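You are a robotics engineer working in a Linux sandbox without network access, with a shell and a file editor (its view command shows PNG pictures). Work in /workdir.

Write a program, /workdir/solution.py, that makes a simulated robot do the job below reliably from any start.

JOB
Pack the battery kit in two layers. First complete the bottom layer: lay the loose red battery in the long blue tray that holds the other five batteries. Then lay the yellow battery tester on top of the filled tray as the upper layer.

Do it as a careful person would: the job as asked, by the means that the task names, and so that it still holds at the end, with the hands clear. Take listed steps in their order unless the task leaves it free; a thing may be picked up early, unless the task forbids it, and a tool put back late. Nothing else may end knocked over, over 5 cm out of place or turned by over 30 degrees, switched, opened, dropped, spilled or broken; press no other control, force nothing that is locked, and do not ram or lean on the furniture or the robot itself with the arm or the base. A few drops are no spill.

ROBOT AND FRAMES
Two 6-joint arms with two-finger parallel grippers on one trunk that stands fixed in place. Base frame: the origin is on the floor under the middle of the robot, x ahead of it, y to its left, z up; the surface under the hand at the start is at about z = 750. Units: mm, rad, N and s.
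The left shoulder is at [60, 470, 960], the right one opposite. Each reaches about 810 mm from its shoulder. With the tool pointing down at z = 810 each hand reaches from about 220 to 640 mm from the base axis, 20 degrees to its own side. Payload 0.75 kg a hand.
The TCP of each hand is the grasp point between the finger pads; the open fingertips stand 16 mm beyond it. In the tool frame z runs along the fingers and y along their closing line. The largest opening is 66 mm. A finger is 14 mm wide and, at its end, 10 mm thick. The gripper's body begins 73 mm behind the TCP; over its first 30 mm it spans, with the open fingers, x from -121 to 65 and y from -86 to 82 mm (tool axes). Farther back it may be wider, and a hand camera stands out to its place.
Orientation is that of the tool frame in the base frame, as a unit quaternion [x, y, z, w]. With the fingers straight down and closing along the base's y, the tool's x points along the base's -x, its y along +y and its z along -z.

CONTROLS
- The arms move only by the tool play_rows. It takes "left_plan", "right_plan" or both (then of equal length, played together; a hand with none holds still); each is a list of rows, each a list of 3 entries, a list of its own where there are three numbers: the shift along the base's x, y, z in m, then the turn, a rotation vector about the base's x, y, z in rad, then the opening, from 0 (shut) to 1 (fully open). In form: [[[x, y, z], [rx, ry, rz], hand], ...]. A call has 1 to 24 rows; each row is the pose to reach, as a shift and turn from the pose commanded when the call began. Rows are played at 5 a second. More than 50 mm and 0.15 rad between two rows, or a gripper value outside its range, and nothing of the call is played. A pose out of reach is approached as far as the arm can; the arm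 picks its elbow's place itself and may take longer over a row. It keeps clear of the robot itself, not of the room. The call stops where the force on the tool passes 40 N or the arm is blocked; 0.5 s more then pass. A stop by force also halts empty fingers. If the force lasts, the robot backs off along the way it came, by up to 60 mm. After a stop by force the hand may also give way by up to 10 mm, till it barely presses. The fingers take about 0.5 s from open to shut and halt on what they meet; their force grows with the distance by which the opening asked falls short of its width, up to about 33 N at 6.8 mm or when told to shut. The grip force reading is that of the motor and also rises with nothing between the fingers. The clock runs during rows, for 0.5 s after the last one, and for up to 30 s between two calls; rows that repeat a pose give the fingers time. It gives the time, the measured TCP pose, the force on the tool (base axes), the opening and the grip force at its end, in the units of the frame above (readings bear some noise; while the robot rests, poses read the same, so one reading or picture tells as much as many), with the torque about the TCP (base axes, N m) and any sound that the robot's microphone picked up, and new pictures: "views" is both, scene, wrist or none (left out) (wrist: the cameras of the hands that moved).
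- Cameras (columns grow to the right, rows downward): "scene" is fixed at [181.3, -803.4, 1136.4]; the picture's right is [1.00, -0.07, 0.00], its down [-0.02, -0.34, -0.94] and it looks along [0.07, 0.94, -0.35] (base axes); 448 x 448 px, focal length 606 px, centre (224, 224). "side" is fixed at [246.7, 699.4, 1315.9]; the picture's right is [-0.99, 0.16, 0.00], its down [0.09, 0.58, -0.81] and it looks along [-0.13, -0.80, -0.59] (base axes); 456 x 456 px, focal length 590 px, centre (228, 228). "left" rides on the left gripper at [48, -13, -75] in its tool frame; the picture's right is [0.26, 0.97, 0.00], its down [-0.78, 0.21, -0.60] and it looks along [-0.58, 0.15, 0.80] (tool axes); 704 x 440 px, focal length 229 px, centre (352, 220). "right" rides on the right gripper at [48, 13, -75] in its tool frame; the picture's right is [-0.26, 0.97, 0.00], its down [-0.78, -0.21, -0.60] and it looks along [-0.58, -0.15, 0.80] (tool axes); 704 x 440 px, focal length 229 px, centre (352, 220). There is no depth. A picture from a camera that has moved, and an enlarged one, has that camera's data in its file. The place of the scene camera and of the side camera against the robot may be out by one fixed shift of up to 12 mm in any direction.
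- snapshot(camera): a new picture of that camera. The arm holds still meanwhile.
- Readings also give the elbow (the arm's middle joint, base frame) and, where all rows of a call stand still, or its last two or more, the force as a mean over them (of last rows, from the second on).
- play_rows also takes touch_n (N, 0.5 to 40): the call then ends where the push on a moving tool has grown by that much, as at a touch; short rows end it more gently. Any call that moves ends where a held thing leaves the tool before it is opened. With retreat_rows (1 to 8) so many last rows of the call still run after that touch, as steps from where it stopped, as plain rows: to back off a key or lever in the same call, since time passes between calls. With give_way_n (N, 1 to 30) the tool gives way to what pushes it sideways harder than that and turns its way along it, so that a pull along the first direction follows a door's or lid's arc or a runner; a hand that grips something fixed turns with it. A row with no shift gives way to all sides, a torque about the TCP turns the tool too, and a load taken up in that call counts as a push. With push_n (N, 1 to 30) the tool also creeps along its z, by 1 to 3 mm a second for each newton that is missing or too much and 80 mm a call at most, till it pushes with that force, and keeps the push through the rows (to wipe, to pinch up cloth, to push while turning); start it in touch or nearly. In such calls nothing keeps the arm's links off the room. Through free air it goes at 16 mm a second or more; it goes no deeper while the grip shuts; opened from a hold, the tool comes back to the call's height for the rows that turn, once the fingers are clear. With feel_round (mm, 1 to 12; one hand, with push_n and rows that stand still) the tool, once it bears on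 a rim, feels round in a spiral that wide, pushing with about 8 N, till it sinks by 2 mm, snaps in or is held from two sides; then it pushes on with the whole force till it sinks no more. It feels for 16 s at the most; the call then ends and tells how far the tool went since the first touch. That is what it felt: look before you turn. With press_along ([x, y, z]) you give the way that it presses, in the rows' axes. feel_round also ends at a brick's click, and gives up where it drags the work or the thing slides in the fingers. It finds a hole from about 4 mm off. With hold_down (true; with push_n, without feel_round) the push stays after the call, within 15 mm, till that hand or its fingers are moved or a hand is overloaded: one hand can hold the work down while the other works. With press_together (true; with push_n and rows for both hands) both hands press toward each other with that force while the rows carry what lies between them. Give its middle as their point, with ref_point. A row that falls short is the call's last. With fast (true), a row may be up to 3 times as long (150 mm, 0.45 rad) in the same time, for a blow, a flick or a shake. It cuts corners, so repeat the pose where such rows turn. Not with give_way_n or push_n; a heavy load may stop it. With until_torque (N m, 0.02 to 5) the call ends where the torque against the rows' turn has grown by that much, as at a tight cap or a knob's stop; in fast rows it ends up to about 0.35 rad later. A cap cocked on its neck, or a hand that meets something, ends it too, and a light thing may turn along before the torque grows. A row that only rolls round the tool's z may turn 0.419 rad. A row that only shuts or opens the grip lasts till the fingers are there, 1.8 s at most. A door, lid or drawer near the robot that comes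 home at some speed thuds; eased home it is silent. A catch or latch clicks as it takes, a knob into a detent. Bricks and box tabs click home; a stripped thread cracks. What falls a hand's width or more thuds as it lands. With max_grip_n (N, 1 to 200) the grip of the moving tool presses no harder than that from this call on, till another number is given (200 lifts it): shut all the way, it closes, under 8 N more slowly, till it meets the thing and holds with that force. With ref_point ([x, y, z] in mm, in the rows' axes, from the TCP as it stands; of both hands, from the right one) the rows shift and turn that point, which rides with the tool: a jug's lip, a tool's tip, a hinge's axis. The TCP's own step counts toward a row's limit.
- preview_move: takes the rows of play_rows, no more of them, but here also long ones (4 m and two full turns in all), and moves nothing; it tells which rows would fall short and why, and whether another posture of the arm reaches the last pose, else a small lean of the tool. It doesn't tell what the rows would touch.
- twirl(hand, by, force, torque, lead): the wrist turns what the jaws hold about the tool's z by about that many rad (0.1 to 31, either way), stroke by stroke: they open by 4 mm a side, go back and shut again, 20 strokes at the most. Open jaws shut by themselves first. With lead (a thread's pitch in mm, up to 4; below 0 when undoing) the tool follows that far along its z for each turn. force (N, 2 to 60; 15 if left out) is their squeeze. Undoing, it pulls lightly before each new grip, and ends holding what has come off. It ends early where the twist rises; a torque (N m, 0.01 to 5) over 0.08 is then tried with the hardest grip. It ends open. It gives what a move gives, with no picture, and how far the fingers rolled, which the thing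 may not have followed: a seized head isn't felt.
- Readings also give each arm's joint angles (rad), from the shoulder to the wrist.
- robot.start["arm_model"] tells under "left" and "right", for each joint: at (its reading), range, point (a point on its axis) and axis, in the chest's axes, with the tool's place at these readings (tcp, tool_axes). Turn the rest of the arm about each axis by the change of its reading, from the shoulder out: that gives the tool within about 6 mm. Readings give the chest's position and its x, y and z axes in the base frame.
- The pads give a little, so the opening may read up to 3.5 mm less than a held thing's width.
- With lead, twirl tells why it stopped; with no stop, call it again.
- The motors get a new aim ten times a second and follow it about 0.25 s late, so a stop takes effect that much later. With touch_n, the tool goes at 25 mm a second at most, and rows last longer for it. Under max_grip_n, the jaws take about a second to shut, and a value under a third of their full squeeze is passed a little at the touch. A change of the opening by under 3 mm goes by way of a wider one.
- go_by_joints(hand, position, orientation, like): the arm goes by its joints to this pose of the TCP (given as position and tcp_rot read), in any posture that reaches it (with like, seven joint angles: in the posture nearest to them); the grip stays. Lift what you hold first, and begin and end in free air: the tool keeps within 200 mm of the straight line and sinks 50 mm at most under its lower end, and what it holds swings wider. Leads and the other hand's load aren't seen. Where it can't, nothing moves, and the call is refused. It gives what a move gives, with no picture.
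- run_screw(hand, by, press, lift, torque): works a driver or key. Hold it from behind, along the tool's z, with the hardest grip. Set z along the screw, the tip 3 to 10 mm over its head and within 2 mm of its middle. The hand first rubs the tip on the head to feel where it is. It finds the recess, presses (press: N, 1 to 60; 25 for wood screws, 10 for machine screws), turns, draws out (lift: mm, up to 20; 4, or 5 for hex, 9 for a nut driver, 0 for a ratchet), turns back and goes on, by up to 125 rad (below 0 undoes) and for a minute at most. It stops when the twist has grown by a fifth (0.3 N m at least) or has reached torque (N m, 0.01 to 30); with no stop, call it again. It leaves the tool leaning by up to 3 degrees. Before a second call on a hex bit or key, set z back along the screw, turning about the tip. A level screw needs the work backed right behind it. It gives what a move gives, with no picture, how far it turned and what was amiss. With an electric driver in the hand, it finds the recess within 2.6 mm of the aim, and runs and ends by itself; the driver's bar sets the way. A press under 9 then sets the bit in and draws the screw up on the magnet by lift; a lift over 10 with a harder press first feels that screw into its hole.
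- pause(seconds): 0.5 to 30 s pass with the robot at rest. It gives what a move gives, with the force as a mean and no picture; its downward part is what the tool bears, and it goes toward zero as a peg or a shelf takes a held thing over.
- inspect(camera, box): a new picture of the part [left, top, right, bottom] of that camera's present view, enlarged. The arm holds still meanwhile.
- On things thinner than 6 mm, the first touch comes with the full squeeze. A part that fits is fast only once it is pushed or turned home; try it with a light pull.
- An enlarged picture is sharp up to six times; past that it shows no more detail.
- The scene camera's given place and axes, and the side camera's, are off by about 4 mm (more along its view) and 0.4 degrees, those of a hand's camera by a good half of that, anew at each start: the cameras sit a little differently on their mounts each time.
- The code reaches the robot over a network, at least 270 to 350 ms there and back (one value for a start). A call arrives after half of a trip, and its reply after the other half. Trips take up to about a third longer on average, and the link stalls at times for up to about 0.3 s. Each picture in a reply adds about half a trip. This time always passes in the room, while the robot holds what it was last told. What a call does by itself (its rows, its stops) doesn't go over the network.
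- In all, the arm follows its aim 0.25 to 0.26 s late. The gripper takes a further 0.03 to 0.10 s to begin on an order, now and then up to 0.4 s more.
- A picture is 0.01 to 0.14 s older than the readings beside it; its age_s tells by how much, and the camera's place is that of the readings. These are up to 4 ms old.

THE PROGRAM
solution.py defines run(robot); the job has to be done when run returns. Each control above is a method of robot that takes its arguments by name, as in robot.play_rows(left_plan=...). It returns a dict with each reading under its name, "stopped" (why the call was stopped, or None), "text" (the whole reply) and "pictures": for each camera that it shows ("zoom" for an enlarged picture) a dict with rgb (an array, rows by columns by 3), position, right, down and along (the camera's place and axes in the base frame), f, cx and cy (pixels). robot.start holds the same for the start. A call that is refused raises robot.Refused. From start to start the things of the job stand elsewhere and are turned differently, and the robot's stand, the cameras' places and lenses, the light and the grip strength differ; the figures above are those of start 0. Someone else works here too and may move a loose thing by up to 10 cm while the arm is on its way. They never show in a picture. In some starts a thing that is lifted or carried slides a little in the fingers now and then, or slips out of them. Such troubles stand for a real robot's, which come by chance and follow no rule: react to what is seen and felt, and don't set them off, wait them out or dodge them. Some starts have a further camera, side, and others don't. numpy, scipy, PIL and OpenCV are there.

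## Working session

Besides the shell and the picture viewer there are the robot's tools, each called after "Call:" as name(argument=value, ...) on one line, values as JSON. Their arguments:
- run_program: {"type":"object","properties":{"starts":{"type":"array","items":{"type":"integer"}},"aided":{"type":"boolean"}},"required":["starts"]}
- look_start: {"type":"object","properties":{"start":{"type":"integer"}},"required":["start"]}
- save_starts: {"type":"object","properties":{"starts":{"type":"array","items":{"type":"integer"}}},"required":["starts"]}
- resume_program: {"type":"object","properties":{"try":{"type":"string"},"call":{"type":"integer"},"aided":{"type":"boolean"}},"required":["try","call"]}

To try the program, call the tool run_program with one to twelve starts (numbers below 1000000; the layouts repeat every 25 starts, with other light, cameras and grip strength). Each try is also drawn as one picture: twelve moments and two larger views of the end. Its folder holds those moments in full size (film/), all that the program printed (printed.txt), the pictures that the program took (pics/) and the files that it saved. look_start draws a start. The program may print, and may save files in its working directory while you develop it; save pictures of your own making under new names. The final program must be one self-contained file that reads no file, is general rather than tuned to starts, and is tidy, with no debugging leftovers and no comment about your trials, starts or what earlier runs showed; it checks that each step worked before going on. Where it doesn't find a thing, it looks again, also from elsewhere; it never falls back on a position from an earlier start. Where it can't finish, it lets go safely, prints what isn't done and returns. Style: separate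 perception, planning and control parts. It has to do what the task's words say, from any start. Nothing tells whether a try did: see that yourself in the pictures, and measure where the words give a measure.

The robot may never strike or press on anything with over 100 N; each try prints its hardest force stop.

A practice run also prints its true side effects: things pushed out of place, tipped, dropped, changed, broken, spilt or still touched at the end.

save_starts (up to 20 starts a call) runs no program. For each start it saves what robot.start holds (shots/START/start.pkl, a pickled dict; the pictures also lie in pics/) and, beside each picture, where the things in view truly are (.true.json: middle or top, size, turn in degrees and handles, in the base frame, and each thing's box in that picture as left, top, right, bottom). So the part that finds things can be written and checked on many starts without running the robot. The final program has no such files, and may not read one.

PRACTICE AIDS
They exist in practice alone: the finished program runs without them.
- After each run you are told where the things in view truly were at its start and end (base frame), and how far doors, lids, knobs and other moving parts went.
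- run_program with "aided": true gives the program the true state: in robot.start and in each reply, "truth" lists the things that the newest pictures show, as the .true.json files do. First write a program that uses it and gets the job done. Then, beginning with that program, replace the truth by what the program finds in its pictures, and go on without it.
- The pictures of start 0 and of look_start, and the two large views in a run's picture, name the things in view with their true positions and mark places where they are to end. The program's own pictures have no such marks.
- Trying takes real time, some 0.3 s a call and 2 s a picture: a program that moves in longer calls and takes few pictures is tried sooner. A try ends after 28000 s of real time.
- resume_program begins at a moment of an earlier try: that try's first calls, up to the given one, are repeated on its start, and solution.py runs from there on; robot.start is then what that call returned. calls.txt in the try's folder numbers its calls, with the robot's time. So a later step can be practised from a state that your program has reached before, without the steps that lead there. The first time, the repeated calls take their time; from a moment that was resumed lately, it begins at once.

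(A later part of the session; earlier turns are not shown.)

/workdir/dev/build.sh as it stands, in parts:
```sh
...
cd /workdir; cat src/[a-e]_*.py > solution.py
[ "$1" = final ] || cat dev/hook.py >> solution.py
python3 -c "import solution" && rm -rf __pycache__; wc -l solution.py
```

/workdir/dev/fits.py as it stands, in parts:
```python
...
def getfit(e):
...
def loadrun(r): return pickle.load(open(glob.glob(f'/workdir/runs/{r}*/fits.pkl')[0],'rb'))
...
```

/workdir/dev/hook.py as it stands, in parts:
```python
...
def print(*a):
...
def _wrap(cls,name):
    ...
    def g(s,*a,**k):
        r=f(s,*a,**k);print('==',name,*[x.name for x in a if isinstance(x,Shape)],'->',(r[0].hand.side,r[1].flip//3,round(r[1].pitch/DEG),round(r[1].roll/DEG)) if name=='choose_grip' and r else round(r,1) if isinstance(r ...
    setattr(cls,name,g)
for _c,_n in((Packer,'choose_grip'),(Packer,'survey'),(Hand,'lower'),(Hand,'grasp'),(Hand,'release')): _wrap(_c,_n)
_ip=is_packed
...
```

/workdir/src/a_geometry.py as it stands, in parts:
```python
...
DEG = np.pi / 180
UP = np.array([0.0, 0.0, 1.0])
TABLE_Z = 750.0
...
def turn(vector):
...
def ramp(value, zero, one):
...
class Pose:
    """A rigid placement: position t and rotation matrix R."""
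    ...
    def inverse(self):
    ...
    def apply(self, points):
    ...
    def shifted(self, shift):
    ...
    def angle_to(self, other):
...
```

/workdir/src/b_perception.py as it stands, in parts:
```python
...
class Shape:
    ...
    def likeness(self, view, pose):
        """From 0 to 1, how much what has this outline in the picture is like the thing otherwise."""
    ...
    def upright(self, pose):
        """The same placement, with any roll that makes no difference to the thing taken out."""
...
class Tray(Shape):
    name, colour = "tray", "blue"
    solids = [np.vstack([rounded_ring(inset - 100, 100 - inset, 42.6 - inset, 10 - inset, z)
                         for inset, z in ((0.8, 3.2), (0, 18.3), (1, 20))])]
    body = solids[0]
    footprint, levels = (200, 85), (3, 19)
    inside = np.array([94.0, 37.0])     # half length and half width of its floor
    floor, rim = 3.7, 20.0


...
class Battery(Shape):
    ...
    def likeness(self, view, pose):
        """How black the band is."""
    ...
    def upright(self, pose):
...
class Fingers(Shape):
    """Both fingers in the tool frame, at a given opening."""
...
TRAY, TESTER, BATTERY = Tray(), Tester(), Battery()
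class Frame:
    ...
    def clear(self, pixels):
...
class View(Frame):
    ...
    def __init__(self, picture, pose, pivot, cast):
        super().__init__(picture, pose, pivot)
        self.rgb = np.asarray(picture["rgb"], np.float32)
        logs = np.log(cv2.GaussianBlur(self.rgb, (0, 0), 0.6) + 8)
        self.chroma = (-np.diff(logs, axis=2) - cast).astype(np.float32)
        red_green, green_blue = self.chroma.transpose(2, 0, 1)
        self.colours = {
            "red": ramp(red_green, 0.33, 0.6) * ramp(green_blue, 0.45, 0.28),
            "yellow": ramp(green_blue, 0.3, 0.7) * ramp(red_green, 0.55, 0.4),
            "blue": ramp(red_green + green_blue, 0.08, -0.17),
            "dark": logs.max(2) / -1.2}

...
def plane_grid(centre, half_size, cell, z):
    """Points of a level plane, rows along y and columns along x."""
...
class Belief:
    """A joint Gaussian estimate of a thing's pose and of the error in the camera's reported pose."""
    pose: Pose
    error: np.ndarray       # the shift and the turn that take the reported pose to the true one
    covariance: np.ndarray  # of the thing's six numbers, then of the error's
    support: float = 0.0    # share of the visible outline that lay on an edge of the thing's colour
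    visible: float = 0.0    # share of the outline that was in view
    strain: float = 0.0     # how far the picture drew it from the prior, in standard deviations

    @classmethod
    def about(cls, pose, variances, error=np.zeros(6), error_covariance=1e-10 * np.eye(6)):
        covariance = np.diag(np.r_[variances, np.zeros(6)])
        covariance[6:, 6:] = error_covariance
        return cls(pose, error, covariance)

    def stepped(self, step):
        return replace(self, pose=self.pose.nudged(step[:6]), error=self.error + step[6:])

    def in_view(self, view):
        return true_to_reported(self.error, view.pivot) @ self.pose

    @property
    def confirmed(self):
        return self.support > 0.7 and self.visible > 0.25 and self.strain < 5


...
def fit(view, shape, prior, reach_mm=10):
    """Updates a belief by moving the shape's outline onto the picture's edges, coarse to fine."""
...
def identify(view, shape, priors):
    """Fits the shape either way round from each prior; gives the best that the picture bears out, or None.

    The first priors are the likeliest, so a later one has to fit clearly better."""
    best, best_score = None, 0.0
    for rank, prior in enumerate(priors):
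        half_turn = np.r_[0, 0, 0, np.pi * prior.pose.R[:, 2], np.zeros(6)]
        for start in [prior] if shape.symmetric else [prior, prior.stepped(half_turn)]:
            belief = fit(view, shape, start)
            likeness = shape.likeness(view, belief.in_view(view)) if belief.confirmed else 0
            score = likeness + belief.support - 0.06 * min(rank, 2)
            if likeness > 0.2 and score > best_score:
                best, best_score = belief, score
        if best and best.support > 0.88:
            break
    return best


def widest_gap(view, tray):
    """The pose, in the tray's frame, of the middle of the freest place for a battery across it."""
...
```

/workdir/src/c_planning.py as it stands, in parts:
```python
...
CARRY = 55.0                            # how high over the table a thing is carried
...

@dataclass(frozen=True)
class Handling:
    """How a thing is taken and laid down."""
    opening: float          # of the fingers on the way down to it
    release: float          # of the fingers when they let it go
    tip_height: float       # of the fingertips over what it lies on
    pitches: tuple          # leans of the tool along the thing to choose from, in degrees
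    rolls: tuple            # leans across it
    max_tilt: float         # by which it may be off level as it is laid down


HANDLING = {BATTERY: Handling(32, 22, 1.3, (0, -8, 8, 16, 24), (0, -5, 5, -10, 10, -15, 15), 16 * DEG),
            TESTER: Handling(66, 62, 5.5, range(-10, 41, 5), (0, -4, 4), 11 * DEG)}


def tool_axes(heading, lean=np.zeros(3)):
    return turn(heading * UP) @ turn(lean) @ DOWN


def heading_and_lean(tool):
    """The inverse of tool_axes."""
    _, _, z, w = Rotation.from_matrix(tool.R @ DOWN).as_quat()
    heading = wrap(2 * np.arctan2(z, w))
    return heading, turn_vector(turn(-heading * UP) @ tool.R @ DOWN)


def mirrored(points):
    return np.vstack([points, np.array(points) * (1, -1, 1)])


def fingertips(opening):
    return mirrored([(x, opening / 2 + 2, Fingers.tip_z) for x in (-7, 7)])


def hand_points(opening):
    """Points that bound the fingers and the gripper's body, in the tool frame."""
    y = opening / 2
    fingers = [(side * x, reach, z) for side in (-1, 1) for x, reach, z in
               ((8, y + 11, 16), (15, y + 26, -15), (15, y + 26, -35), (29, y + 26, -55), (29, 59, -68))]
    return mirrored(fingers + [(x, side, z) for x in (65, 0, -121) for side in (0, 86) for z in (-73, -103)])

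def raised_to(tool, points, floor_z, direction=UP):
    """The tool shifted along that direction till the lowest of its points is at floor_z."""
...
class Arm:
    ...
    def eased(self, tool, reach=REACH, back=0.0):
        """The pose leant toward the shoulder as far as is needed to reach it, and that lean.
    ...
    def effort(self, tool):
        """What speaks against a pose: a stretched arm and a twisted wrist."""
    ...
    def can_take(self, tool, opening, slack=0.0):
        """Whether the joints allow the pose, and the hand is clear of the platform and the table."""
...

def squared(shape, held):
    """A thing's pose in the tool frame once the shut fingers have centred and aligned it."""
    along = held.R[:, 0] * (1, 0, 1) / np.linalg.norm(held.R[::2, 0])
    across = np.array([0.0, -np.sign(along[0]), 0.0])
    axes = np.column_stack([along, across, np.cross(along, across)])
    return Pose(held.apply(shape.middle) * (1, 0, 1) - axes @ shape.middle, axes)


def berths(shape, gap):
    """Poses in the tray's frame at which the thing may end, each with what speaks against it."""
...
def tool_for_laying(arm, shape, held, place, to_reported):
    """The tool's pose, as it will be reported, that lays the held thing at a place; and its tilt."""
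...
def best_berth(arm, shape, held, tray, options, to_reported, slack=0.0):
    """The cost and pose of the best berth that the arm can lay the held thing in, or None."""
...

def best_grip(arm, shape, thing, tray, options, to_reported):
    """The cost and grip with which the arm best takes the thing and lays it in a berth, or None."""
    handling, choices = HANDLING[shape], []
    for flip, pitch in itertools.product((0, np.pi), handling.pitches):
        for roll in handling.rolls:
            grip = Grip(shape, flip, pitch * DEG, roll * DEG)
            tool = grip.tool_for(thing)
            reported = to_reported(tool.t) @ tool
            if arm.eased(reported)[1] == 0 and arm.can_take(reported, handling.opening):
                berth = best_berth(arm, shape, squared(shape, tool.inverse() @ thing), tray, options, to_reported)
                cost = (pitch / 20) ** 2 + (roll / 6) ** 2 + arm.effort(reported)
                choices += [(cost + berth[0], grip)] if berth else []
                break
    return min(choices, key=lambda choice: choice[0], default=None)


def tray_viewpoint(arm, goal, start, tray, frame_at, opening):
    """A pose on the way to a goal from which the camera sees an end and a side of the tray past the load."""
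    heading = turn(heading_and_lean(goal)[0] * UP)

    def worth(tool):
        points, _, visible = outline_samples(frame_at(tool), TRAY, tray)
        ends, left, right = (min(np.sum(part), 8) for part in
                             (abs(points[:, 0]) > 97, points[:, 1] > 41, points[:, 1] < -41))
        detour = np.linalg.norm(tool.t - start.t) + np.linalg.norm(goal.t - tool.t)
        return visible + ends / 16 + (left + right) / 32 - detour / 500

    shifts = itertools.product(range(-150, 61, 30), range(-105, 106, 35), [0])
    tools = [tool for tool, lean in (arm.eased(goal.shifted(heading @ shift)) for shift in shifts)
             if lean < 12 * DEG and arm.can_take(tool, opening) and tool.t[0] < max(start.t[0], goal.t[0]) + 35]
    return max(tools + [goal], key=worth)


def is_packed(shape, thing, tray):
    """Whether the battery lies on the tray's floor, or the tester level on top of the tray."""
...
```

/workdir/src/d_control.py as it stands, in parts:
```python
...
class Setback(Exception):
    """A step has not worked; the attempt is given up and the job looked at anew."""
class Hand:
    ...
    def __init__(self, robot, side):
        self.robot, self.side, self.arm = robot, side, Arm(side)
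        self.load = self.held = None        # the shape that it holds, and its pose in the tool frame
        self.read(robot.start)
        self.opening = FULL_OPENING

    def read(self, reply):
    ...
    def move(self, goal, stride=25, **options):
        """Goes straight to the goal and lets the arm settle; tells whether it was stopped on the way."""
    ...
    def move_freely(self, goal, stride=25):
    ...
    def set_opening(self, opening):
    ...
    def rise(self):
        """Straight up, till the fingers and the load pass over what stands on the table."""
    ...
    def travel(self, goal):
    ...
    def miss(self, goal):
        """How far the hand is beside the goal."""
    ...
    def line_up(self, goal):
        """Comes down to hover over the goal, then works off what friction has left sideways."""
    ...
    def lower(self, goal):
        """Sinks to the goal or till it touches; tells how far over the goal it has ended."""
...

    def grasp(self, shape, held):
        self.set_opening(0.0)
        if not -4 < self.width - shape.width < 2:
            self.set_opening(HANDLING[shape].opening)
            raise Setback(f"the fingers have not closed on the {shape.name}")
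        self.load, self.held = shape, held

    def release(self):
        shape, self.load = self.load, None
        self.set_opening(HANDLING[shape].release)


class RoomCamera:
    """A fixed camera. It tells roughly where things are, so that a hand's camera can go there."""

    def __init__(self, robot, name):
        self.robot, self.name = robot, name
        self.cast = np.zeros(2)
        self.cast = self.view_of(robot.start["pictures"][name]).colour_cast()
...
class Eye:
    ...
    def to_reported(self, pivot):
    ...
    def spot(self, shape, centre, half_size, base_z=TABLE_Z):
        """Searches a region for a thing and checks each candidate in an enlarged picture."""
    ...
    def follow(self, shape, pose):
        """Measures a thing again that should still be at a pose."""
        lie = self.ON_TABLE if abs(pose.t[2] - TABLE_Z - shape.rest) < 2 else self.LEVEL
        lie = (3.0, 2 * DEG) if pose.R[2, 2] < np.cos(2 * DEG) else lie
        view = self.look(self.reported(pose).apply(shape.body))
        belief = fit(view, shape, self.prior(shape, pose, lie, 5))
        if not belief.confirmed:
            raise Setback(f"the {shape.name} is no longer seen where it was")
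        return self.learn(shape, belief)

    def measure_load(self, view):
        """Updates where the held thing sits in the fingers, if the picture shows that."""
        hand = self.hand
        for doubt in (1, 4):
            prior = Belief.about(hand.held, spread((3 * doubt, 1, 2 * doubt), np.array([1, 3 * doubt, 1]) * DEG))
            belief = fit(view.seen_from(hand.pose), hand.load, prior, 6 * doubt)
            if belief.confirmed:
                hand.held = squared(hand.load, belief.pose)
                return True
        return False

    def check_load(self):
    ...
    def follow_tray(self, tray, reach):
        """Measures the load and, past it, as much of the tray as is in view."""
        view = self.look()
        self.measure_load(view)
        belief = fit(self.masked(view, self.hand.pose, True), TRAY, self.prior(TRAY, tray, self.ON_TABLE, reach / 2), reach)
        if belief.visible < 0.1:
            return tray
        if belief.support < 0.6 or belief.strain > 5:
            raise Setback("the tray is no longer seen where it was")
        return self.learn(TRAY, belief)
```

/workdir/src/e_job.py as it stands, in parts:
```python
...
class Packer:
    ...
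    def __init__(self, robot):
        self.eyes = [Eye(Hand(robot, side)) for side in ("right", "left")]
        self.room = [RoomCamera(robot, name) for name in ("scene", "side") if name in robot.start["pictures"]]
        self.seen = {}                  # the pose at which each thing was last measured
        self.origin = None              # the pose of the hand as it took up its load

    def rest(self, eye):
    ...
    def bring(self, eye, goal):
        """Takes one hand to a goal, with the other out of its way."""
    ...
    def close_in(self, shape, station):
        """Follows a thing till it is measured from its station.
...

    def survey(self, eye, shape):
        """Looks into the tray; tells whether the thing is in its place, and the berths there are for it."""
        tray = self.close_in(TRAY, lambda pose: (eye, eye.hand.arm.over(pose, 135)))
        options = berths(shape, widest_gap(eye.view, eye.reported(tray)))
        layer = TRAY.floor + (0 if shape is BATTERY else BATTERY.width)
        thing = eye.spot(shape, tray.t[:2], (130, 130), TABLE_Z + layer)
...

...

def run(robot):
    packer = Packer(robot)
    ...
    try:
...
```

View /workdir/pics/a.png

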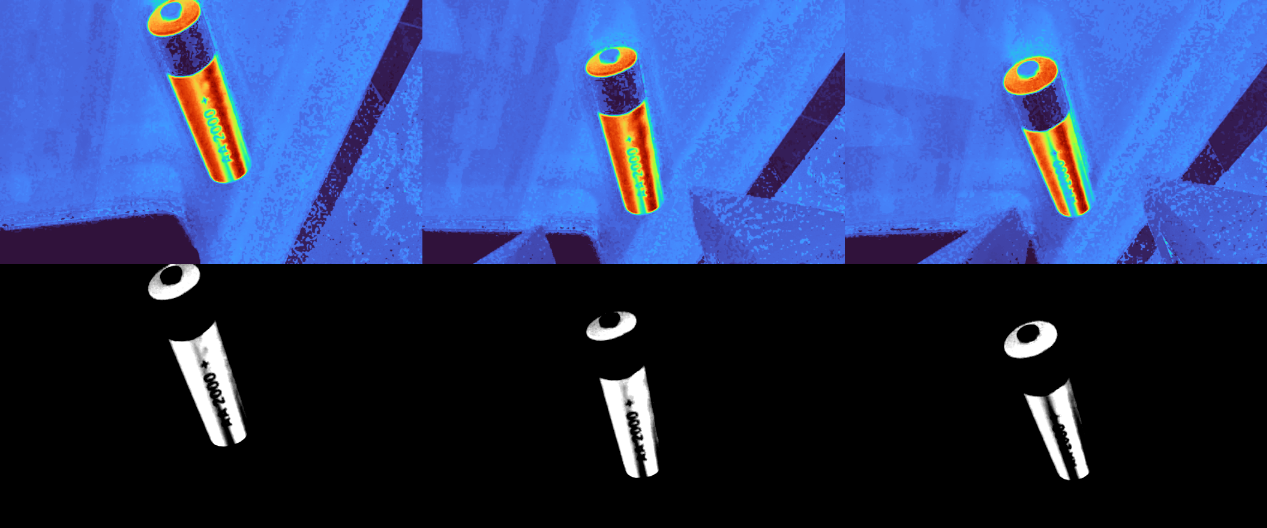

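```bash
cd /workdir/dev && cat > t_red.py <<'E'
from fits import *
E=[]
for r in ('006_start0','007_start1','007_start2','007_start6','008_start3','008_start7','008_start8','008_start18'):
    for k,e in enumerate(loadrun(r)):
        if e['shape']=='battery' and e['support']>0.6: E.append((r,k,e))
print(len(E))
res={}
for lo,hi in ((.33,.6),(.25,.5),(.2,.45),(.17,.4),(.2,.35)):
    out=[]
    for r,k,e in E:
        v,sh,p,b=getfit(e)
        rg,gb=v.chroma.transpose(2,0,1)
        v.colours['red']=ramp(rg,lo,hi)*ramp(gb,.45,.28)
        f=fit(v,sh,p,e['reach'])
        out.append((f.support,np.linalg.norm((f.in_view(v).t-b.in_view(v).t)),sh.likeness(v,f.in_view(v)),sh.likeness(v,b.in_view(v))))
    out=np.array(out);res[lo,hi]=out
    print(lo,hi,'support pct',np.percentile(out[:,0],[0,5,25,50]),'shift',np.percentile(out[:,1],[50,90,100]))
o=res[.2,.45]
for (r,k,e),x,y in zip(E,o,res[.33,.6]):
    if x[0]<.8 or x[1]>1.5: print(r,k,round(e['f']/229,1),x,y[0])
print(np.sort(o[:,2]))
E
python3 t_red.py
```

```text
140
0.33 0.6 support pct [0.61 0.67 0.78 0.86] shift [0.08 0.84 6.68]
0.25 0.5 support pct [0.6  0.73 0.85 0.9 ] shift [ 1.12  3.5  12.85]
0.2 0.45 support pct [0.58 0.7  0.87 0.91] shift [ 1.65  5.25 13.21]
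0.17 0.4 support pct [0.55 0.74 0.87 0.92] shift [ 1.95  5.98 14.13]
0.2 0.35 support pct [0.49 0.74 0.87 0.91] shift [ 2.13  6.51 17.5 ]
006_start0 16 8.0 [0.95 1.98 0.   0.  ] 0.9527027027027027
006_start0 17 8.0 [0.91 2.34 0.64 0.64] 0.8606965174129353
006_start0 27 1.0 [0.87 1.62 0.37 0.  ] 0.8333333333333334
006_start0 32 4.5 [0.93 2.72 0.27 0.26] 0.9366197183098591
006_start0 33 4.5 [0.94 2.64 0.64 0.64] 0.9370629370629371
007_start1 9 13.6 [ 0.94 13.21  0.52  0.53] 0.7297297297297297
007_start1 11 3.7 [0.95 1.99 0.63 0.62] 0.9432624113475178
007_start1 13 3.3 [0.96 3.02 0.63 0.63] 0.9507042253521126
007_start1 14 2.8 [0.94 1.84 0.44 0.45] 0.9436619718309859
007_start1 15 2.4 [0.88 1.74 0.21 0.2 ] 0.8235294117647058
007_start1 18 1.0 [0.83 1.76 0.18 0.26] 0.8260869565217391
007_start1 23 4.5 [0.89 2.54 0.61 0.6 ] 0.9315068493150684
007_start2 7 26.1 [0.87 2.04 0.37 0.37] 0.6424581005586593
007_start2 9 10.9 [0.62 0.21 0.   0.  ] 0.6438356164383562
007_start2 10 10.9 [0.6  0.01 0.   0.  ] 0.6133333333333333
007_start2 19 6.6 [0.95 6.7  0.58 0.57] 0.9256756756756757
007_start2 20 6.6 [0.68 6.95 0.   0.  ] 0.69
007_start2 23 3.3 [0.91 1.57 0.61 0.6 ] 0.9571428571428572
007_start6 6 11.4 [0.59 0.28 0.   0.  ] 0.6554054054054054
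007_start6 7 11.4 [0.66 0.43 0.   0.  ] 0.7142857142857143
007_start6 14 24.6 [0.67 1.63 0.   0.  ] 0.6716417910447762
007_start6 22 4.6 [0.94 4.66 0.   0.  ] 0.9343065693430657
007_start6 23 4.6 [0.92 4.   0.59 0.6 ] 0.8502673796791443
007_start6 24 3.3 [0.88 2.12 0.62 0.62] 0.867816091954023
007_start6 27 2.4 [0.79 3.74 0.26 0.28] 0.6081081081081081
007_start6 28 2.4 [0.81 3.19 0.26 0.26] 0.6973684210526315
008_start3 6 5.2 [0.7  1.83 0.   0.  ] 0.7723577235772358
008_start3 7 5.2 [0.94 1.68 0.49 0.49] 0.93
008_start3 8 4.4 [0.92 4.43 0.   0.  ] 0.762589928057554
008_start3 9 4.4 [0.91 3.01 0.49 0.49] 0.7535211267605634
008_start3 10 4.4 [0.92 5.21 0.   0.  ] 0.762589928057554
008_start3 11 4.4 [0.91 3.25 0.49 0.49] 0.75177304964539
008_start3 12 4.4 [ 0.92 10.26  0.    0.  ] 0.7426470588235294
008_start3 13 4.4 [0.91 8.56 0.49 0.51] 0.7226277372262774
008_start3 14 4.4 [0.92 6.5  0.   0.  ] 0.7553956834532374
008_start3 15 4.4 [0.9  3.07 0.49 0.49] 0.75177304964539
008_start3 16 3.5 [0.85 2.35 0.51 0.51] 0.8091603053435115
008_start3 17 3.1 [0.82 2.5  0.51 0.52] 0.7732558139534884
008_start3 18 3.0 [0.8  1.34 0.53 0.53] 0.764367816091954
008_start3 19 2.5 [0.78 0.11 0.31 0.3 ] 0.780952380952381
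008_start7 26 4.6 [0.94 5.87 0.   0.  ] 0.9214285714285714
008_start7 27 4.6 [0.91 4.9  0.59 0.58] 0.8272251308900523
008_start7 28 4.6 [0.94 6.12 0.   0.  ] 0.920863309352518
008_start7 29 4.6 [0.91 5.06 0.59 0.58] 0.8272251308900523
008_start7 30 4.6 [0.94 6.5  0.   0.  ] 0.9280575539568345
008_start7 31 4.6 [0.91 5.69 0.59 0.58] 0.8263157894736842
008_start7 32 4.6 [0.94 6.39 0.   0.  ] 0.9214285714285714
008_start7 34 3.4 [0.85 3.25 0.55 0.54] 0.8057142857142857
008_start7 35 2.9 [0.83 2.04 0.62 0.62] 0.8125
008_start8 6 7.0 [0.95 3.53 0.   0.  ] 0.968503937007874
008_start8 7 7.0 [0.9  2.22 0.54 0.56] 0.9612403100775194
008_start8 8 4.7 [0.94 3.7  0.   0.  ] 0.9440559440559441
008_start8 9 4.7 [0.94 3.08 0.6  0.58] 0.9586206896551724
008_start8 10 3.4 [0.88 2.03 0.64 0.64] 0.861271676300578
008_start18 46 15.5 [0.96 4.12 0.   0.  ] 0.9595959595959596
008_start18 47 15.5 [0.98 6.15 0.48 0.48] 0.9591836734693877
008_start18 48 4.4 [0.9  2.35 0.   0.  ] 0.762589928057554
008_start18 50 4.4 [0.86 2.84 0.   0.  ] 0.7553956834532374
008_start18 51 4.4 [0.9  2.17 0.44 0.45] 0.7512953367875648
008_start18 52 4.4 [0.9  3.38 0.   0.  ] 0.7553956834532374
008_start18 53 4.4 [0.9  3.91 0.44 0.46] 0.7253886010362695
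008_start18 54 4.4 [0.72 3.98 0.   0.  ] 0.635593220338983
008_start18 58 4.2 [0.9  2.14 0.   0.  ] 0.8768115942028986
008_start18 59 4.2 [0.92 2.59 0.46 0.44] 0.8296703296703297
008_start18 60 4.2 [0.94 2.63 0.   0.  ] 0.8686131386861314
008_start18 61 4.2 [0.92 3.76 0.46 0.45] 0.8296703296703297
008_start18 62 4.2 [0.94 3.15 0.   0.  ] 0.8686131386861314
008_start18 63 4.2 [0.92 4.87 0.46 0.45] 0.8142076502732241
008_start18 64 4.2 [0.94 3.93 0.   0.  ] 0.8686131386861314
008_start18 69 4.3 [0.91 2.75 0.   0.  ] 0.875
008_start18 70 4.3 [0.92 2.13 0.45 0.45] 0.8186528497409327
008_start18 71 4.3 [0.93 3.48 0.   0.  ] 0.8666666666666667
008_start18 72 4.3 [0.92 3.67 0.45 0.46] 0.78125
008_start18 73 4.3 [0.93 5.6  0.   0.  ] 0.8666666666666667
008_start18 74 4.3 [0.92 5.07 0.45 0.46] 0.7708333333333334
008_start18 75 4.3 [0.92 6.02 0.   0.  ] 0.8666666666666667
008_start18 76 4.3 [0.58 1.46 0.3  0.45] 0.7789473684210526
008_start18 77 3.4 [0.87 1.7  0.44 0.44] 0.7318435754189944
008_start18 87 4.1 [0.92 1.69 0.56 0.55] 0.9366197183098591
008_start18 88 4.1 [0.97 1.92 0.6  0.6 ] 0.9513888888888888
[0.   0.   0.   0.   0.   0.   0.   0.   0.   0.   0.   0.   0.   0.   0.   0.   0.   0.   0.   0.   0.   0.   0.   0.   0.   0.   0.   0.   0.   0.   0.   0.   0.
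 0.   0.   0.   0.   0.   0.   0.   0.   0.   0.   0.05 0.11 0.14 0.14 0.18 0.21 0.25 0.26 0.26 0.27 0.3  0.31 0.37 0.37 0.37 0.37 0.41 0.41 0.44 0.44 0.44 0.44 0.44
 0.44 0.44 0.45 0.45 0.45 0.45 0.45 0.46 0.46 0.46 0.47 0.47 0.48 0.48 0.48 0.49 0.49 0.49 0.49 0.49 0.49 0.49 0.5  0.51 0.51 0.51 0.51 0.52 0.52 0.52 0.52 0.53 0.53
 0.54 0.54 0.55 0.56 0.56 0.56 0.57 0.58 0.59 0.59 0.59 0.59 0.59 0.59 0.59 0.6  0.6  0.6  0.6  0.6  0.6  0.6  0.61 0.61 0.61 0.62 0.62 0.62 0.62 0.63 0.63 0.63 0.63
 0.63 0.64 0.64 0.64 0.66 0.66 0.66 0.7 ]
```

```bash
cd /workdir/dev && cat > t_red.py <<'E'
from fits import *
E=[]
for r in ('006_start0','007_start1','007_start2','007_start6','008_start3','008_start7','008_start8','008_start18'):
    for k,e in enumerate(loadrun(r)):
        if e['shape']=='battery' and e['support']>0.6 and e['f']/229<5.3 and e['prior'][0][2]>700: E.append((r,k,e))
for r,k,e in E:
    v,sh,p,b=getfit(e)
    if sh.likeness(v,b.in_view(v))<.3 or p.covariance[3,3]>1e-3: continue
    s=f"{r} {k} z{e['f']/229:.1f} sz {p.covariance[2,2]**.5:.1f} z0 {p.pose.t[2]:.1f}"
    for lo,hi in ((.33,.6),(.27,.52),(.22,.47)):
        rg,gb=v.chroma.transpose(2,0,1)
        v.colours['red']=ramp(rg,lo,hi)*ramp(gb,.45,.28)
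        p2=replace(p,covariance=p.covariance+np.diag(np.r_[0,0,100,np.zeros(9)]))
        f=fit(v,sh,p2,e['reach'])
        s+=f" | {f.support:.2f} z {f.pose.t[2]:.1f}"
    print(s)
E
python3 t_red.py
```

```text
006_start0 19 z4.5 sz 0.4 z0 757.0 | 0.97 z 756.1 | 0.88 z 757.6 | 0.91 z 758.3
006_start0 20 z3.1 sz 0.4 z0 757.0 | 0.97 z 755.6 | 0.96 z 756.5 | 0.97 z 756.6
006_start0 21 z2.7 sz 0.4 z0 757.0 | 0.82 z 755.1 | 0.85 z 755.9 | 0.85 z 756.2
007_start1 11 z3.7 sz 0.4 z0 757.0 | 0.94 z 754.4 | 0.93 z 755.1 | 0.95 z 755.3
007_start1 13 z3.3 sz 0.4 z0 757.0 | 0.96 z 756.5 | 0.95 z 757.7 | 0.94 z 759.5
007_start1 14 z2.8 sz 0.4 z0 757.0 | 0.94 z 757.4 | 0.94 z 757.9 | 0.94 z 759.0
007_start2 21 z4.0 sz 0.4 z0 757.0 | 1.00 z 760.9 | 0.99 z 761.4 | 0.99 z 761.6
007_start2 23 z3.3 sz 0.4 z0 757.0 | 0.96 z 754.7 | 0.91 z 755.8 | 0.91 z 756.4
007_start2 24 z2.9 sz 0.4 z0 757.0 | 0.95 z 756.6 | 0.96 z 756.9 | 0.96 z 757.6
007_start6 23 z4.6 sz 0.4 z0 757.0 | 0.84 z 753.4 | 0.88 z 757.3 | 0.91 z 758.1
007_start6 24 z3.3 sz 0.4 z0 757.0 | 0.87 z 757.7 | 0.86 z 758.0 | 0.86 z 758.4
007_start6 25 z2.8 sz 0.4 z0 757.0 | 0.84 z 757.3 | 0.84 z 757.5 | 0.86 z 757.9
007_start6 26 z2.7 sz 0.4 z0 757.0 | 0.86 z 757.0 | 0.86 z 757.3 | 0.85 z 757.6
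008_start3 7 z5.2 sz 8.0 z0 760.7 | 0.93 z 753.6 | 0.90 z 754.3 | 0.94 z 754.4
008_start3 9 z4.4 sz 0.4 z0 757.0 | 0.75 z 754.3 | 0.92 z 756.8 | 0.91 z 757.4
008_start3 11 z4.4 sz 8.0 z0 753.8 | 0.75 z 753.8 | 0.92 z 756.7 | 0.91 z 757.0
008_start3 16 z3.5 sz 0.4 z0 757.0 | 0.81 z 757.0 | 0.84 z 757.5 | 0.85 z 757.8
008_start3 17 z3.1 sz 0.4 z0 757.0 | 0.78 z 756.6 | 0.83 z 757.4 | 0.83 z 758.0
008_start3 18 z3.0 sz 0.4 z0 757.0 | 0.76 z 757.2 | 0.81 z 757.6 | 0.79 z 758.2
008_start3 27 z4.8 sz 8.0 z0 760.7 | 0.95 z 761.0 | 0.96 z 761.7 | 0.96 z 761.9
008_start3 28 z4.8 sz 8.0 z0 760.7 | 0.96 z 757.9 | 0.96 z 758.7 | 0.94 z 759.0
008_start7 27 z4.6 sz 0.4 z0 757.0 | 0.83 z 756.8 | 0.87 z 758.4 | 0.92 z 760.3
008_start7 29 z4.6 sz 8.0 z0 757.0 | 0.83 z 756.7 | 0.87 z 758.5 | 0.92 z 760.6
008_start7 34 z3.4 sz 0.4 z0 757.0 | 0.81 z 757.6 | 0.82 z 758.3 | 0.87 z 759.2
008_start7 35 z2.9 sz 0.4 z0 757.0 | 0.81 z 757.6 | 0.81 z 758.2 | 0.83 z 758.6
008_start7 45 z4.3 sz 8.0 z0 760.7 | 0.96 z 760.3 | 0.96 z 761.2 | 0.96 z 761.4
008_start8 9 z4.7 sz 0.4 z0 757.0 | 0.96 z 758.7 | 0.90 z 759.2 | 0.93 z 760.3
008_start8 10 z3.4 sz 0.4 z0 757.0 | 0.87 z 758.6 | 0.86 z 758.9 | 0.89 z 759.3
008_start8 11 z3.1 sz 0.4 z0 757.0 | 0.86 z 757.8 | 0.85 z 758.1 | 0.87 z 758.7
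008_start8 20 z5.1 sz 8.0 z0 760.7 | 0.95 z 757.6 | 0.94 z 758.4 | 0.94 z 758.6
008_start8 21 z5.1 sz 8.0 z0 760.7 | 0.95 z 760.9 | 0.95 z 761.6 | 0.96 z 761.7
008_start18 49 z4.4 sz 0.4 z0 757.0 | 0.75 z 755.5 | 0.85 z 756.5 | 0.89 z 757.5
008_start18 51 z4.4 sz 8.0 z0 757.0 | 0.75 z 755.4 | 0.85 z 756.5 | 0.89 z 757.5
008_start18 56 z3.3 sz 0.4 z0 757.0 | 0.71 z 756.8 | 0.80 z 757.2 | 0.86 z 757.6
008_start18 59 z4.2 sz 0.4 z0 757.0 | 0.83 z 752.8 | 0.90 z 754.7 | 0.91 z 755.4
008_start18 61 z4.2 sz 8.0 z0 757.0 | 0.83 z 752.6 | 0.89 z 754.2 | 0.91 z 755.4
008_start18 66 z3.5 sz 0.4 z0 757.0 | 0.68 z 760.1 | 0.77 z 760.1 | 0.82 z 760.2
008_start18 67 z2.8 sz 0.4 z0 757.0 | 0.66 z 757.7 | 0.75 z 757.7 | 0.84 z 757.8
008_start18 70 z4.3 sz 0.4 z0 757.0 | 0.78 z 754.1 | 0.87 z 756.5 | 0.92 z 757.3
008_start18 72 z4.3 sz 8.0 z0 756.9 | 0.78 z 753.8 | 0.87 z 756.5 | 0.91 z 757.3
008_start18 77 z3.4 sz 0.4 z0 757.0 | 0.74 z 757.4 | 0.84 z 758.0 | 0.88 z 758.4
008_start18 78 z2.8 sz 0.4 z0 757.0 | 0.72 z 758.2 | 0.80 z 758.3 | 0.85 z 758.3
008_start18 87 z4.1 sz 8.0 z0 760.7 | 0.94 z 757.6 | 0.94 z 758.4 | 0.93 z 759.1
008_start18 88 z4.1 sz 8.0 z0 760.7 | 0.95 z 759.8 | 0.95 z 761.3 | 0.96 z 761.6
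```

```bash
cd /workdir && cp -r src src_v008 && python3 - <<'E'
import re
def sub(f,a,b,n=1):
    s=open(f).read(); assert s.count(a)>=1,(f,a); assert n!=1 or s.count(a)==1,(f,a,s.count(a)); open(f,'w').write(s.replace(a,b))
B,C,D,J='src/b_perception.py','src/c_planning.py','src/d_control.py','src/e_job.py'
sub(B,'ramp(red_green, 0.33, 0.6)','ramp(red_green, 0.25, 0.5)')
sub(B,'''    @property
    def confirmed(self):
        return self.support > 0.7 and self.visible > 0.25 and self.strain < 5
''','''    def confirmed(self, support=0.7, visible=0.25):
        return self.support > support and self.visible > visible and self.strain < 5
''')
sub(B,'if belief.confirmed else 0','if belief.confirmed() else 0')
sub(B,'''    floor, rim = 3.7, 20.0
''','''    floor, rim, wall = 3.7, 20.0, 6.0

    def beyond_wall(self, points):
        """How far points in the tray's frame lie outside the middle of its wall, seen from above."""
        return (abs(points[:, :2]) - self.inside).max(1) - self.wall / 2
''')
sub(D,'''        if not belief.confirmed:
''','''        if not belief.confirmed(support=0.6):
''')
sub(D,'if belief.confirmed:','if belief.confirmed():')
sub(D,'if belief.support < 0.6 or belief.strain > 5:','if not belief.confirmed(support=0.6, visible=0):')

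# ---- planning
s=open(C).read()
a=s.index('@dataclass(frozen=True)\nclass Handling'); b=s.index('def tool_axes')
s=s[:a]+'''@dataclass(frozen=True)
class Hold:
    """A place at which the fingers can take a thing."""
    point: tuple            # between the fingers, in the thing's frame
    yaw: float              # of the tool against the thing, give or take half a turn
    width: float            # of the thing there
    opening: float          # of the fingers on the way down to it
    tip_height: float       # of the fingertips over what it lies on


@dataclass(frozen=True)
class Handling:
    """How a thing is taken and laid down."""
    carry: Hold
    tows: tuple             # holds for drawing it over the table, when something is in the way of that one
    release: float          # opening of the fingers when they let it go
    pitches: tuple          # leans of the tool along the fingers' width to choose from, in degrees
    rolls: tuple            # leans along their closing line
    max_tilt: float         # by which it may be off level as it is laid down


HANDLING = {
    BATTERY: Handling(carry=Hold((6, 0, 0), 0, 14, 32, 1.3),
                      tows=(*(Hold((x, 0, 0), 0, 14, 24, 1.3) for x in (-12, 24)),
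                            *(Hold((6, y, 0), np.pi / 2, 50, 62, 1.3) for y in (-6, 6))),
                      release=22, pitches=(0, -8, 8, 16, 24), rolls=(0, -5, 5, -10, 10, -15, 15),
                      max_tilt=16 * DEG),
    TESTER: Handling(carry=Hold((0, 0, 14), 0, 50, 66, 5.5),
                     tows=(*(Hold((x, 0, 14), 0, 50, 62, 5.5) for x in (-42, 42)),
                           Hold((26, 0, 24), 0, 50, 62, TRAY.rim + 1)),
                     release=62, pitches=tuple(range(-10, 41, 5)), rolls=(0, -4, 4),
                     max_tilt=11 * DEG)}


'''+s[b:]
a=s.index('@dataclass(frozen=True)\nclass Grip'); b=s.index('def squared')
s=s[:a]+'''@dataclass(frozen=True)
class Grip:
    """A hold on a thing, and how the tool is turned for it."""
    shape: Shape
    hold: Hold
    flip: float
    pitch: float
    roll: float

    @property
    def carries(self):
        return self.hold is HANDLING[self.shape].carry

    def tool_for(self, thing):
        """The tool's pose for taking the thing where it lies."""
        hold = self.hold
        axes = tool_axes(hold.yaw + self.flip, (0, -self.pitch, 0)) @ turn((self.roll, 0, 0))
        floor_z = hold.tip_height - self.shape.rest
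        tool = raised_to(Pose(hold.point, axes), fingertips(hold.opening), floor_z, -axes[:, 2])
        return self.shape.upright(thing) @ tool


def meets_tray(tool, opening, tray):
    """Whether the fingers would come down on the tray's wall, or within 2 mm of it."""
    fingers = mirrored([(x * (7 + up / 4), opening / 2 + y * (10 + up / 4), Fingers.tip_z - up)
                        for x in (-1, 0, 1) for y in (0, 0.5, 1) for up in (0, 6, 12, 18)])
    points = (tray.inverse() @ tool).apply(fingers)
    return np.any((abs(TRAY.beyond_wall(points)) < TRAY.wall / 2 + 2) & (points[:, 2] < TRAY.rim))


def way_clear(shape, thing, tray):
    """A short shift over the table that takes a thing clear of the tray and toward where it is easy to take."""
    low, high = shape.body.min(0), shape.body.max(0)
    patch = plane_grid((low + high) / 2, (high - low) / 2 + 1, 4, 0).reshape(-1, 3)

    def worth(shift):
        moved = thing.shifted(shift)
        clearance = TRAY.beyond_wall((tray.inverse() @ moved).apply(patch)).min()
        return min(clearance, 35) - np.linalg.norm((moved.t[:2] - (340, 0)) / (8, 30))

    return max((turn(angle * DEG * UP) @ (42, 0, 0) for angle in range(0, 360, 15)), key=worth)


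'''+s[b:]
a=s.index('def best_grip'); b=s.index('def tray_viewpoint')
s=s[:a]+'''def reachable_grips(arm, shape, hold, thing, to_reported):
    """The grips at a hold that the arm can take, each with what speaks against it."""
    for flip, pitch in itertools.product((0, np.pi), HANDLING[shape].pitches):
        for roll in HANDLING[shape].rolls:
            grip = Grip(shape, hold, flip, pitch * DEG, roll * DEG)
            tool = grip.tool_for(thing)
            tool = to_reported(tool.t) @ tool
            if arm.eased(tool)[1] == 0 and arm.can_take(tool, hold.opening):
                yield (pitch / 20) ** 2 + (roll / 6) ** 2 + arm.effort(tool), grip
                break


def best_grip(arm, shape, thing, tray, options, to_reported, blocked):
    """The cost and grip with which the arm best takes the thing to a berth, or else tows it; or None.

    blocked lists the holds at which the fingers have failed to get round it."""
    handling, choices = HANDLING[shape], []
    for hold, hold_cost in [(handling.carry, 0)] + [(hold, 100 + hold.tip_height) for hold in handling.tows]:
        for cost, grip in reachable_grips(arm, shape, hold, thing, to_reported):
            tool = grip.tool_for(thing)
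            cost += hold_cost + 70 * blocked.count(hold) + 200 * meets_tray(tool, hold.opening, tray)
            if grip.carries:
                held = squared(shape, tool.inverse() @ thing)
                berth = best_berth(arm, shape, held, tray, options, to_reported)
                choices += [(cost + berth[0], grip)] if berth else []
            else:
                choices.append((cost, grip))
    return min(choices, key=lambda choice: choice[0], default=None)


'''+s[b:]
open(C,'w').write(s)
sub(C,'''    shifts = itertools.product(range(-150, 61, 30), range(-105, 106, 35), [0])
    tools = [tool for tool, lean in (arm.eased(goal.shifted(heading @ shift)) for shift in shifts)
             if lean < 12 * DEG and arm.can_take(tool, opening) and tool.t[0] < max(start.t[0], goal.t[0]) + 35]
''','''    near, far = sorted((start.t[0], goal.t[0]))
    near, far = max(near - 50, 235), far + 35       # not out over the table's edge or the other things
    shifts = itertools.product(range(-150, 61, 30), range(-105, 106, 35), [0])
    tools = [tool for tool, lean in (arm.eased(goal.shifted(heading @ shift)) for shift in shifts)
             if lean < 12 * DEG and arm.can_take(tool, opening) and near < tool.t[0] < far]
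''')

# ---- control
sub(D,'''    def grasp(self, shape, held):
        self.set_opening(0.0)
        if not -4 < self.width - shape.width < 2:
            self.set_opening(HANDLING[shape].opening)
            raise Setback(f"the fingers have not closed on the {shape.name}")
        self.load, self.held = shape, held
''','''    def shut_on(self, hold):
        """Shuts the fingers, and tells whether they have met something as wide as the hold."""
        self.set_opening(0.0)
        if -4 < self.width - hold.width < 2:
            return True
        self.set_opening(hold.opening)
        return False

    def tow(self, hold, shift):
        """Draws what the fingers are shut on over the table, and lets it go."""
        goal = self.pose.shifted(shift)
        self.move(goal.shifted(0.7 * self.PLAY * UP), 8)
        self.lower(Pose((*self.pose.t[:2], goal.t[2]), self.pose.R))
        self.set_opening(hold.opening)
        self.rise()

    def lift(self, shape, held):
        self.load, self.held, self.origin = shape, held, self.pose
        self.rise()
''')
sub(D,'''        self.load = self.held = None        # the shape that it holds, and its pose in the tool frame
''','''        self.load = self.held = None        # the shape that it holds, and its pose in the tool frame
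        self.origin = None                  # its pose as it took that up
''')
sub(D,'''        self.set_opening(HANDLING[shape].release)
''','''        self.set_opening(HANDLING[shape].release)
        self.rise()

    def put_back(self):
        self.travel(raised_to(self.origin, self.held.apply(self.load.body), TABLE_Z + CARRY))
        self.line_up(self.origin)
        self.lower(self.origin)
        self.release()
''')

# ---- job
s=open(J).read()
s=s.replace('''        self.origin = None              # the pose of the hand as it took up its load
''','''        self.blocked = []               # the holds at which the fingers have not got round the thing
        self.worker = None              # the camera of the hand that does the work
''')
a=s.index('    def survey('); b=s.index('def run(')
s=s[:a]+'''    def survey(self, shape):
        """Looks into the tray; tells whether the thing is in its place, and the berths there are for it."""
        eye = self.worker
        tray = self.close_in(TRAY, lambda pose: (eye, eye.hand.arm.over(pose, 135)))
        options = berths(shape, widest_gap(eye.view, eye.reported(tray)))
        layer = TRAY.floor + (0 if shape is BATTERY else BATTERY.width)
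        thing = eye.spot(shape, tray.t[:2], (130, 130), TABLE_Z + layer)
        if thing:
            self.seen[shape] = thing
        return bool(thing) and is_packed(shape, thing, tray), options

    def choose_grip(self, shape, thing, options):
        """The camera of the hand that best takes the thing, and its grip; or None."""
        choices = [(best_grip(eye.hand.arm, shape, thing, self.seen[TRAY], options, eye.to_reported, self.blocked),
                    eye) for eye in self.eyes]
        choices = [(choice[0], eye, choice[1]) for choice, eye in choices if choice]
        return min(choices, key=lambda choice: choice[0])[1:] if choices else None

    def take(self, shape, options):
        """Finds the thing and shuts the fingers of the better hand on it; gives the grip."""
        def over(eye, grip, thing, distance):
            tool = grip.tool_for(thing)
            return eye.hand.arm.eased(eye.to_reported(tool.t) @ tool, back=distance)[0]

        def station(thing):
            choice = self.choose_grip(shape, thing, options)
            return choice and (choice[0], over(*choice, thing, 100))

        thing = self.close_in(shape, station)
        eye, grip = self.choose_grip(shape, thing, options)
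        self.worker, hand = eye, eye.hand
        hand.opening = grip.hold.opening
        hand.move_freely(over(eye, grip, thing, 55), 15)
        thing = eye.follow(shape, thing)
        for _ in range(3):
            hand.line_up(over(eye, grip, thing, 0))
            thing = self.seen[shape] = eye.follow(shape, thing)
            goal = over(eye, grip, thing, 0)
            if hand.miss(goal) < 3:
                break
        if hand.miss(goal) > 5 or hand.lower(goal) > 4 or not hand.shut_on(grip.hold):
            self.blocked.append(grip.hold)
            raise Setback(f"the fingers did not get round the {shape.name}")
        self.blocked.clear()
        return grip

    def lay_down(self, options):
        """Carries the worker's load to the best of the berths, with an eye on the tray and the load."""
        eye, hand, shape = self.worker, self.worker.hand, self.worker.hand.load

        def choose():
            choice = best_berth(hand.arm, shape, hand.held, tray, options, eye.to_reported, slack=8)
            if not choice:
                raise Setback(f"the {shape.name} can't be laid down as it is held")
            return choice[1]

        def goal():
            return tool_for_laying(hand.arm, shape, hand.held, tray @ berth, eye.to_reported)[0]

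        def carried():
            tool = raised_to(goal(), hand.held.apply(shape.body), TABLE_Z + CARRY + 5)
            return hand.arm.eased(tool)[0]

        tray = self.seen[TRAY]
        berth = choose()
        reported = eye.to_reported(goal().t) @ tray
        self.bring(eye, tray_viewpoint(hand.arm, carried(), hand.pose, reported, eye.frame_at, hand.width))
        tray = eye.follow_tray(tray, 25)
        options = [option for option in options if option[0].angle_to(berth) < 1]
        berth = choose()
        hand.travel(carried())
        tray = eye.follow_tray(tray, 12)
        for _ in range(3):
            hand.line_up(goal())
            tray = eye.follow_tray(tray, 8)
            if hand.miss(goal()) < 3:
                break
        if hand.miss(goal()) > 6 or hand.lower(goal()) > 6:
            raise Setback(f"the {shape.name} did not get down to its place")
        hand.release()

    def attempt(self, shape, options):
        """Takes the thing to the tray or, if it lies too close to something to be carried, tows it clear."""
        grip = self.take(shape, options)
        eye, hand, thing = self.worker, self.worker.hand, self.seen[shape]
        if grip.carries:
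            hand.lift(shape, squared(shape, hand.pose.inverse() @ eye.reported(thing)))
            eye.check_load()
            self.lay_down(options)
        else:
            print(f"The {shape.name} is drawn clear first.")
            hand.tow(grip.hold, way_clear(shape, thing, self.seen[TRAY]))

    def let_go(self):
        """Sets down any load where it was taken from, and lifts the hands clear."""
        for hand in (eye.hand for eye in self.eyes):
            for _ in range(3):
                try:
                    if hand.load:
                        hand.put_back()
                    hand.rise()
                    break
                except Setback as setback:
                    print(f"While letting go, {setback}.")

    def pack(self, shape, worker):
        """Works till the thing is seen in its place, and tells whether it is.

        The hands' readings are off in different ways, so the one that carries also surveys the tray."""
        self.worker = worker
        for attempts_left in range(self.ATTEMPTS, -1, -1):
            try:
                packed, options = self.survey(shape)
                if packed:
                    return True
                if attempts_left:
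                    self.attempt(shape, options)
            except Setback as setback:
                print(f"Starting over: {setback}.")
                self.let_go()
        return False


'''+s[b:]
open(J,'w').write(s)
sub('dev/hook.py',"(Hand,'grasp')","(Hand,'shut_on'),(Hand,'tow')")
sub('dev/hook.py',"(r[0].hand.side,r[1].flip//3,","(r[0].hand.side,r[1].hold.point,r[1].flip//3,")
E
cat dev/t_plan.py; dev/build.sh
```

```text
from load import *
import time
arms={h:Arm(h) for h in('left','right')};I=lambda p:Pose()
gap=level(42,0,10.7,105*DEG)
for s in range(20):
    T=truth(s);line=f'{s:2d}'
    for sh in(BATTERY,TESTER):
        t=time.time();opts=berths(sh,gap)
        c=[(best_grip(a,sh,T[sh.name],T['tray'],opts,I),h) for h,a in arms.items()];c=[x for x in c if x[0]]
        if not c: line+=' | NONE';continue
        (cost,g),h=min(c,key=lambda x:x[0][0]);a=arms[h];tool=g.tool_for(T[sh.name]);held=squared(sh,tool.inverse()@T[sh.name])
        _,b=best_berth(a,sh,held,T['tray'],opts,I);pl,tilt=tool_for_laying(a,sh,held,T['tray']@b,I)
        W=np.array([a.wrist_angles(p) for p in a.path(tool.shifted(55*UP),pl.shifted(40*UP),20)])/DEG
        line+=f' | {h[0]} c{cost:.1f} f{g.flip/DEG:.0f} p{g.pitch/DEG:.0f} r{g.roll/DEG:.0f} b({b.t[0]:.0f},{b.t[1]:.0f},{b.yaw/DEG:.0f}) tilt{tilt/DEG:.0f} R{np.linalg.norm(a.wrist(tool)):.0f},{np.linalg.norm(a.wrist(pl)):.0f} j5 {abs(W[:,0]).max():.0f} j6 {W[:,1].min():.0f} j7 {W[0,2]:.0f}>{W[-1,2]:.0f} {time.time()-t:.1f}s'
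    print(line)
st=pickle.load(open('../shots/0/start.pkl','rb'))
for h,a in arms.items(): print(a.wrist_angles(Pose(st[h+'_position'],Rotation.from_quat(st[h+'_tcp_rot']).as_matrix())),st[h+'_joint angles'])
1337 solution.py
```

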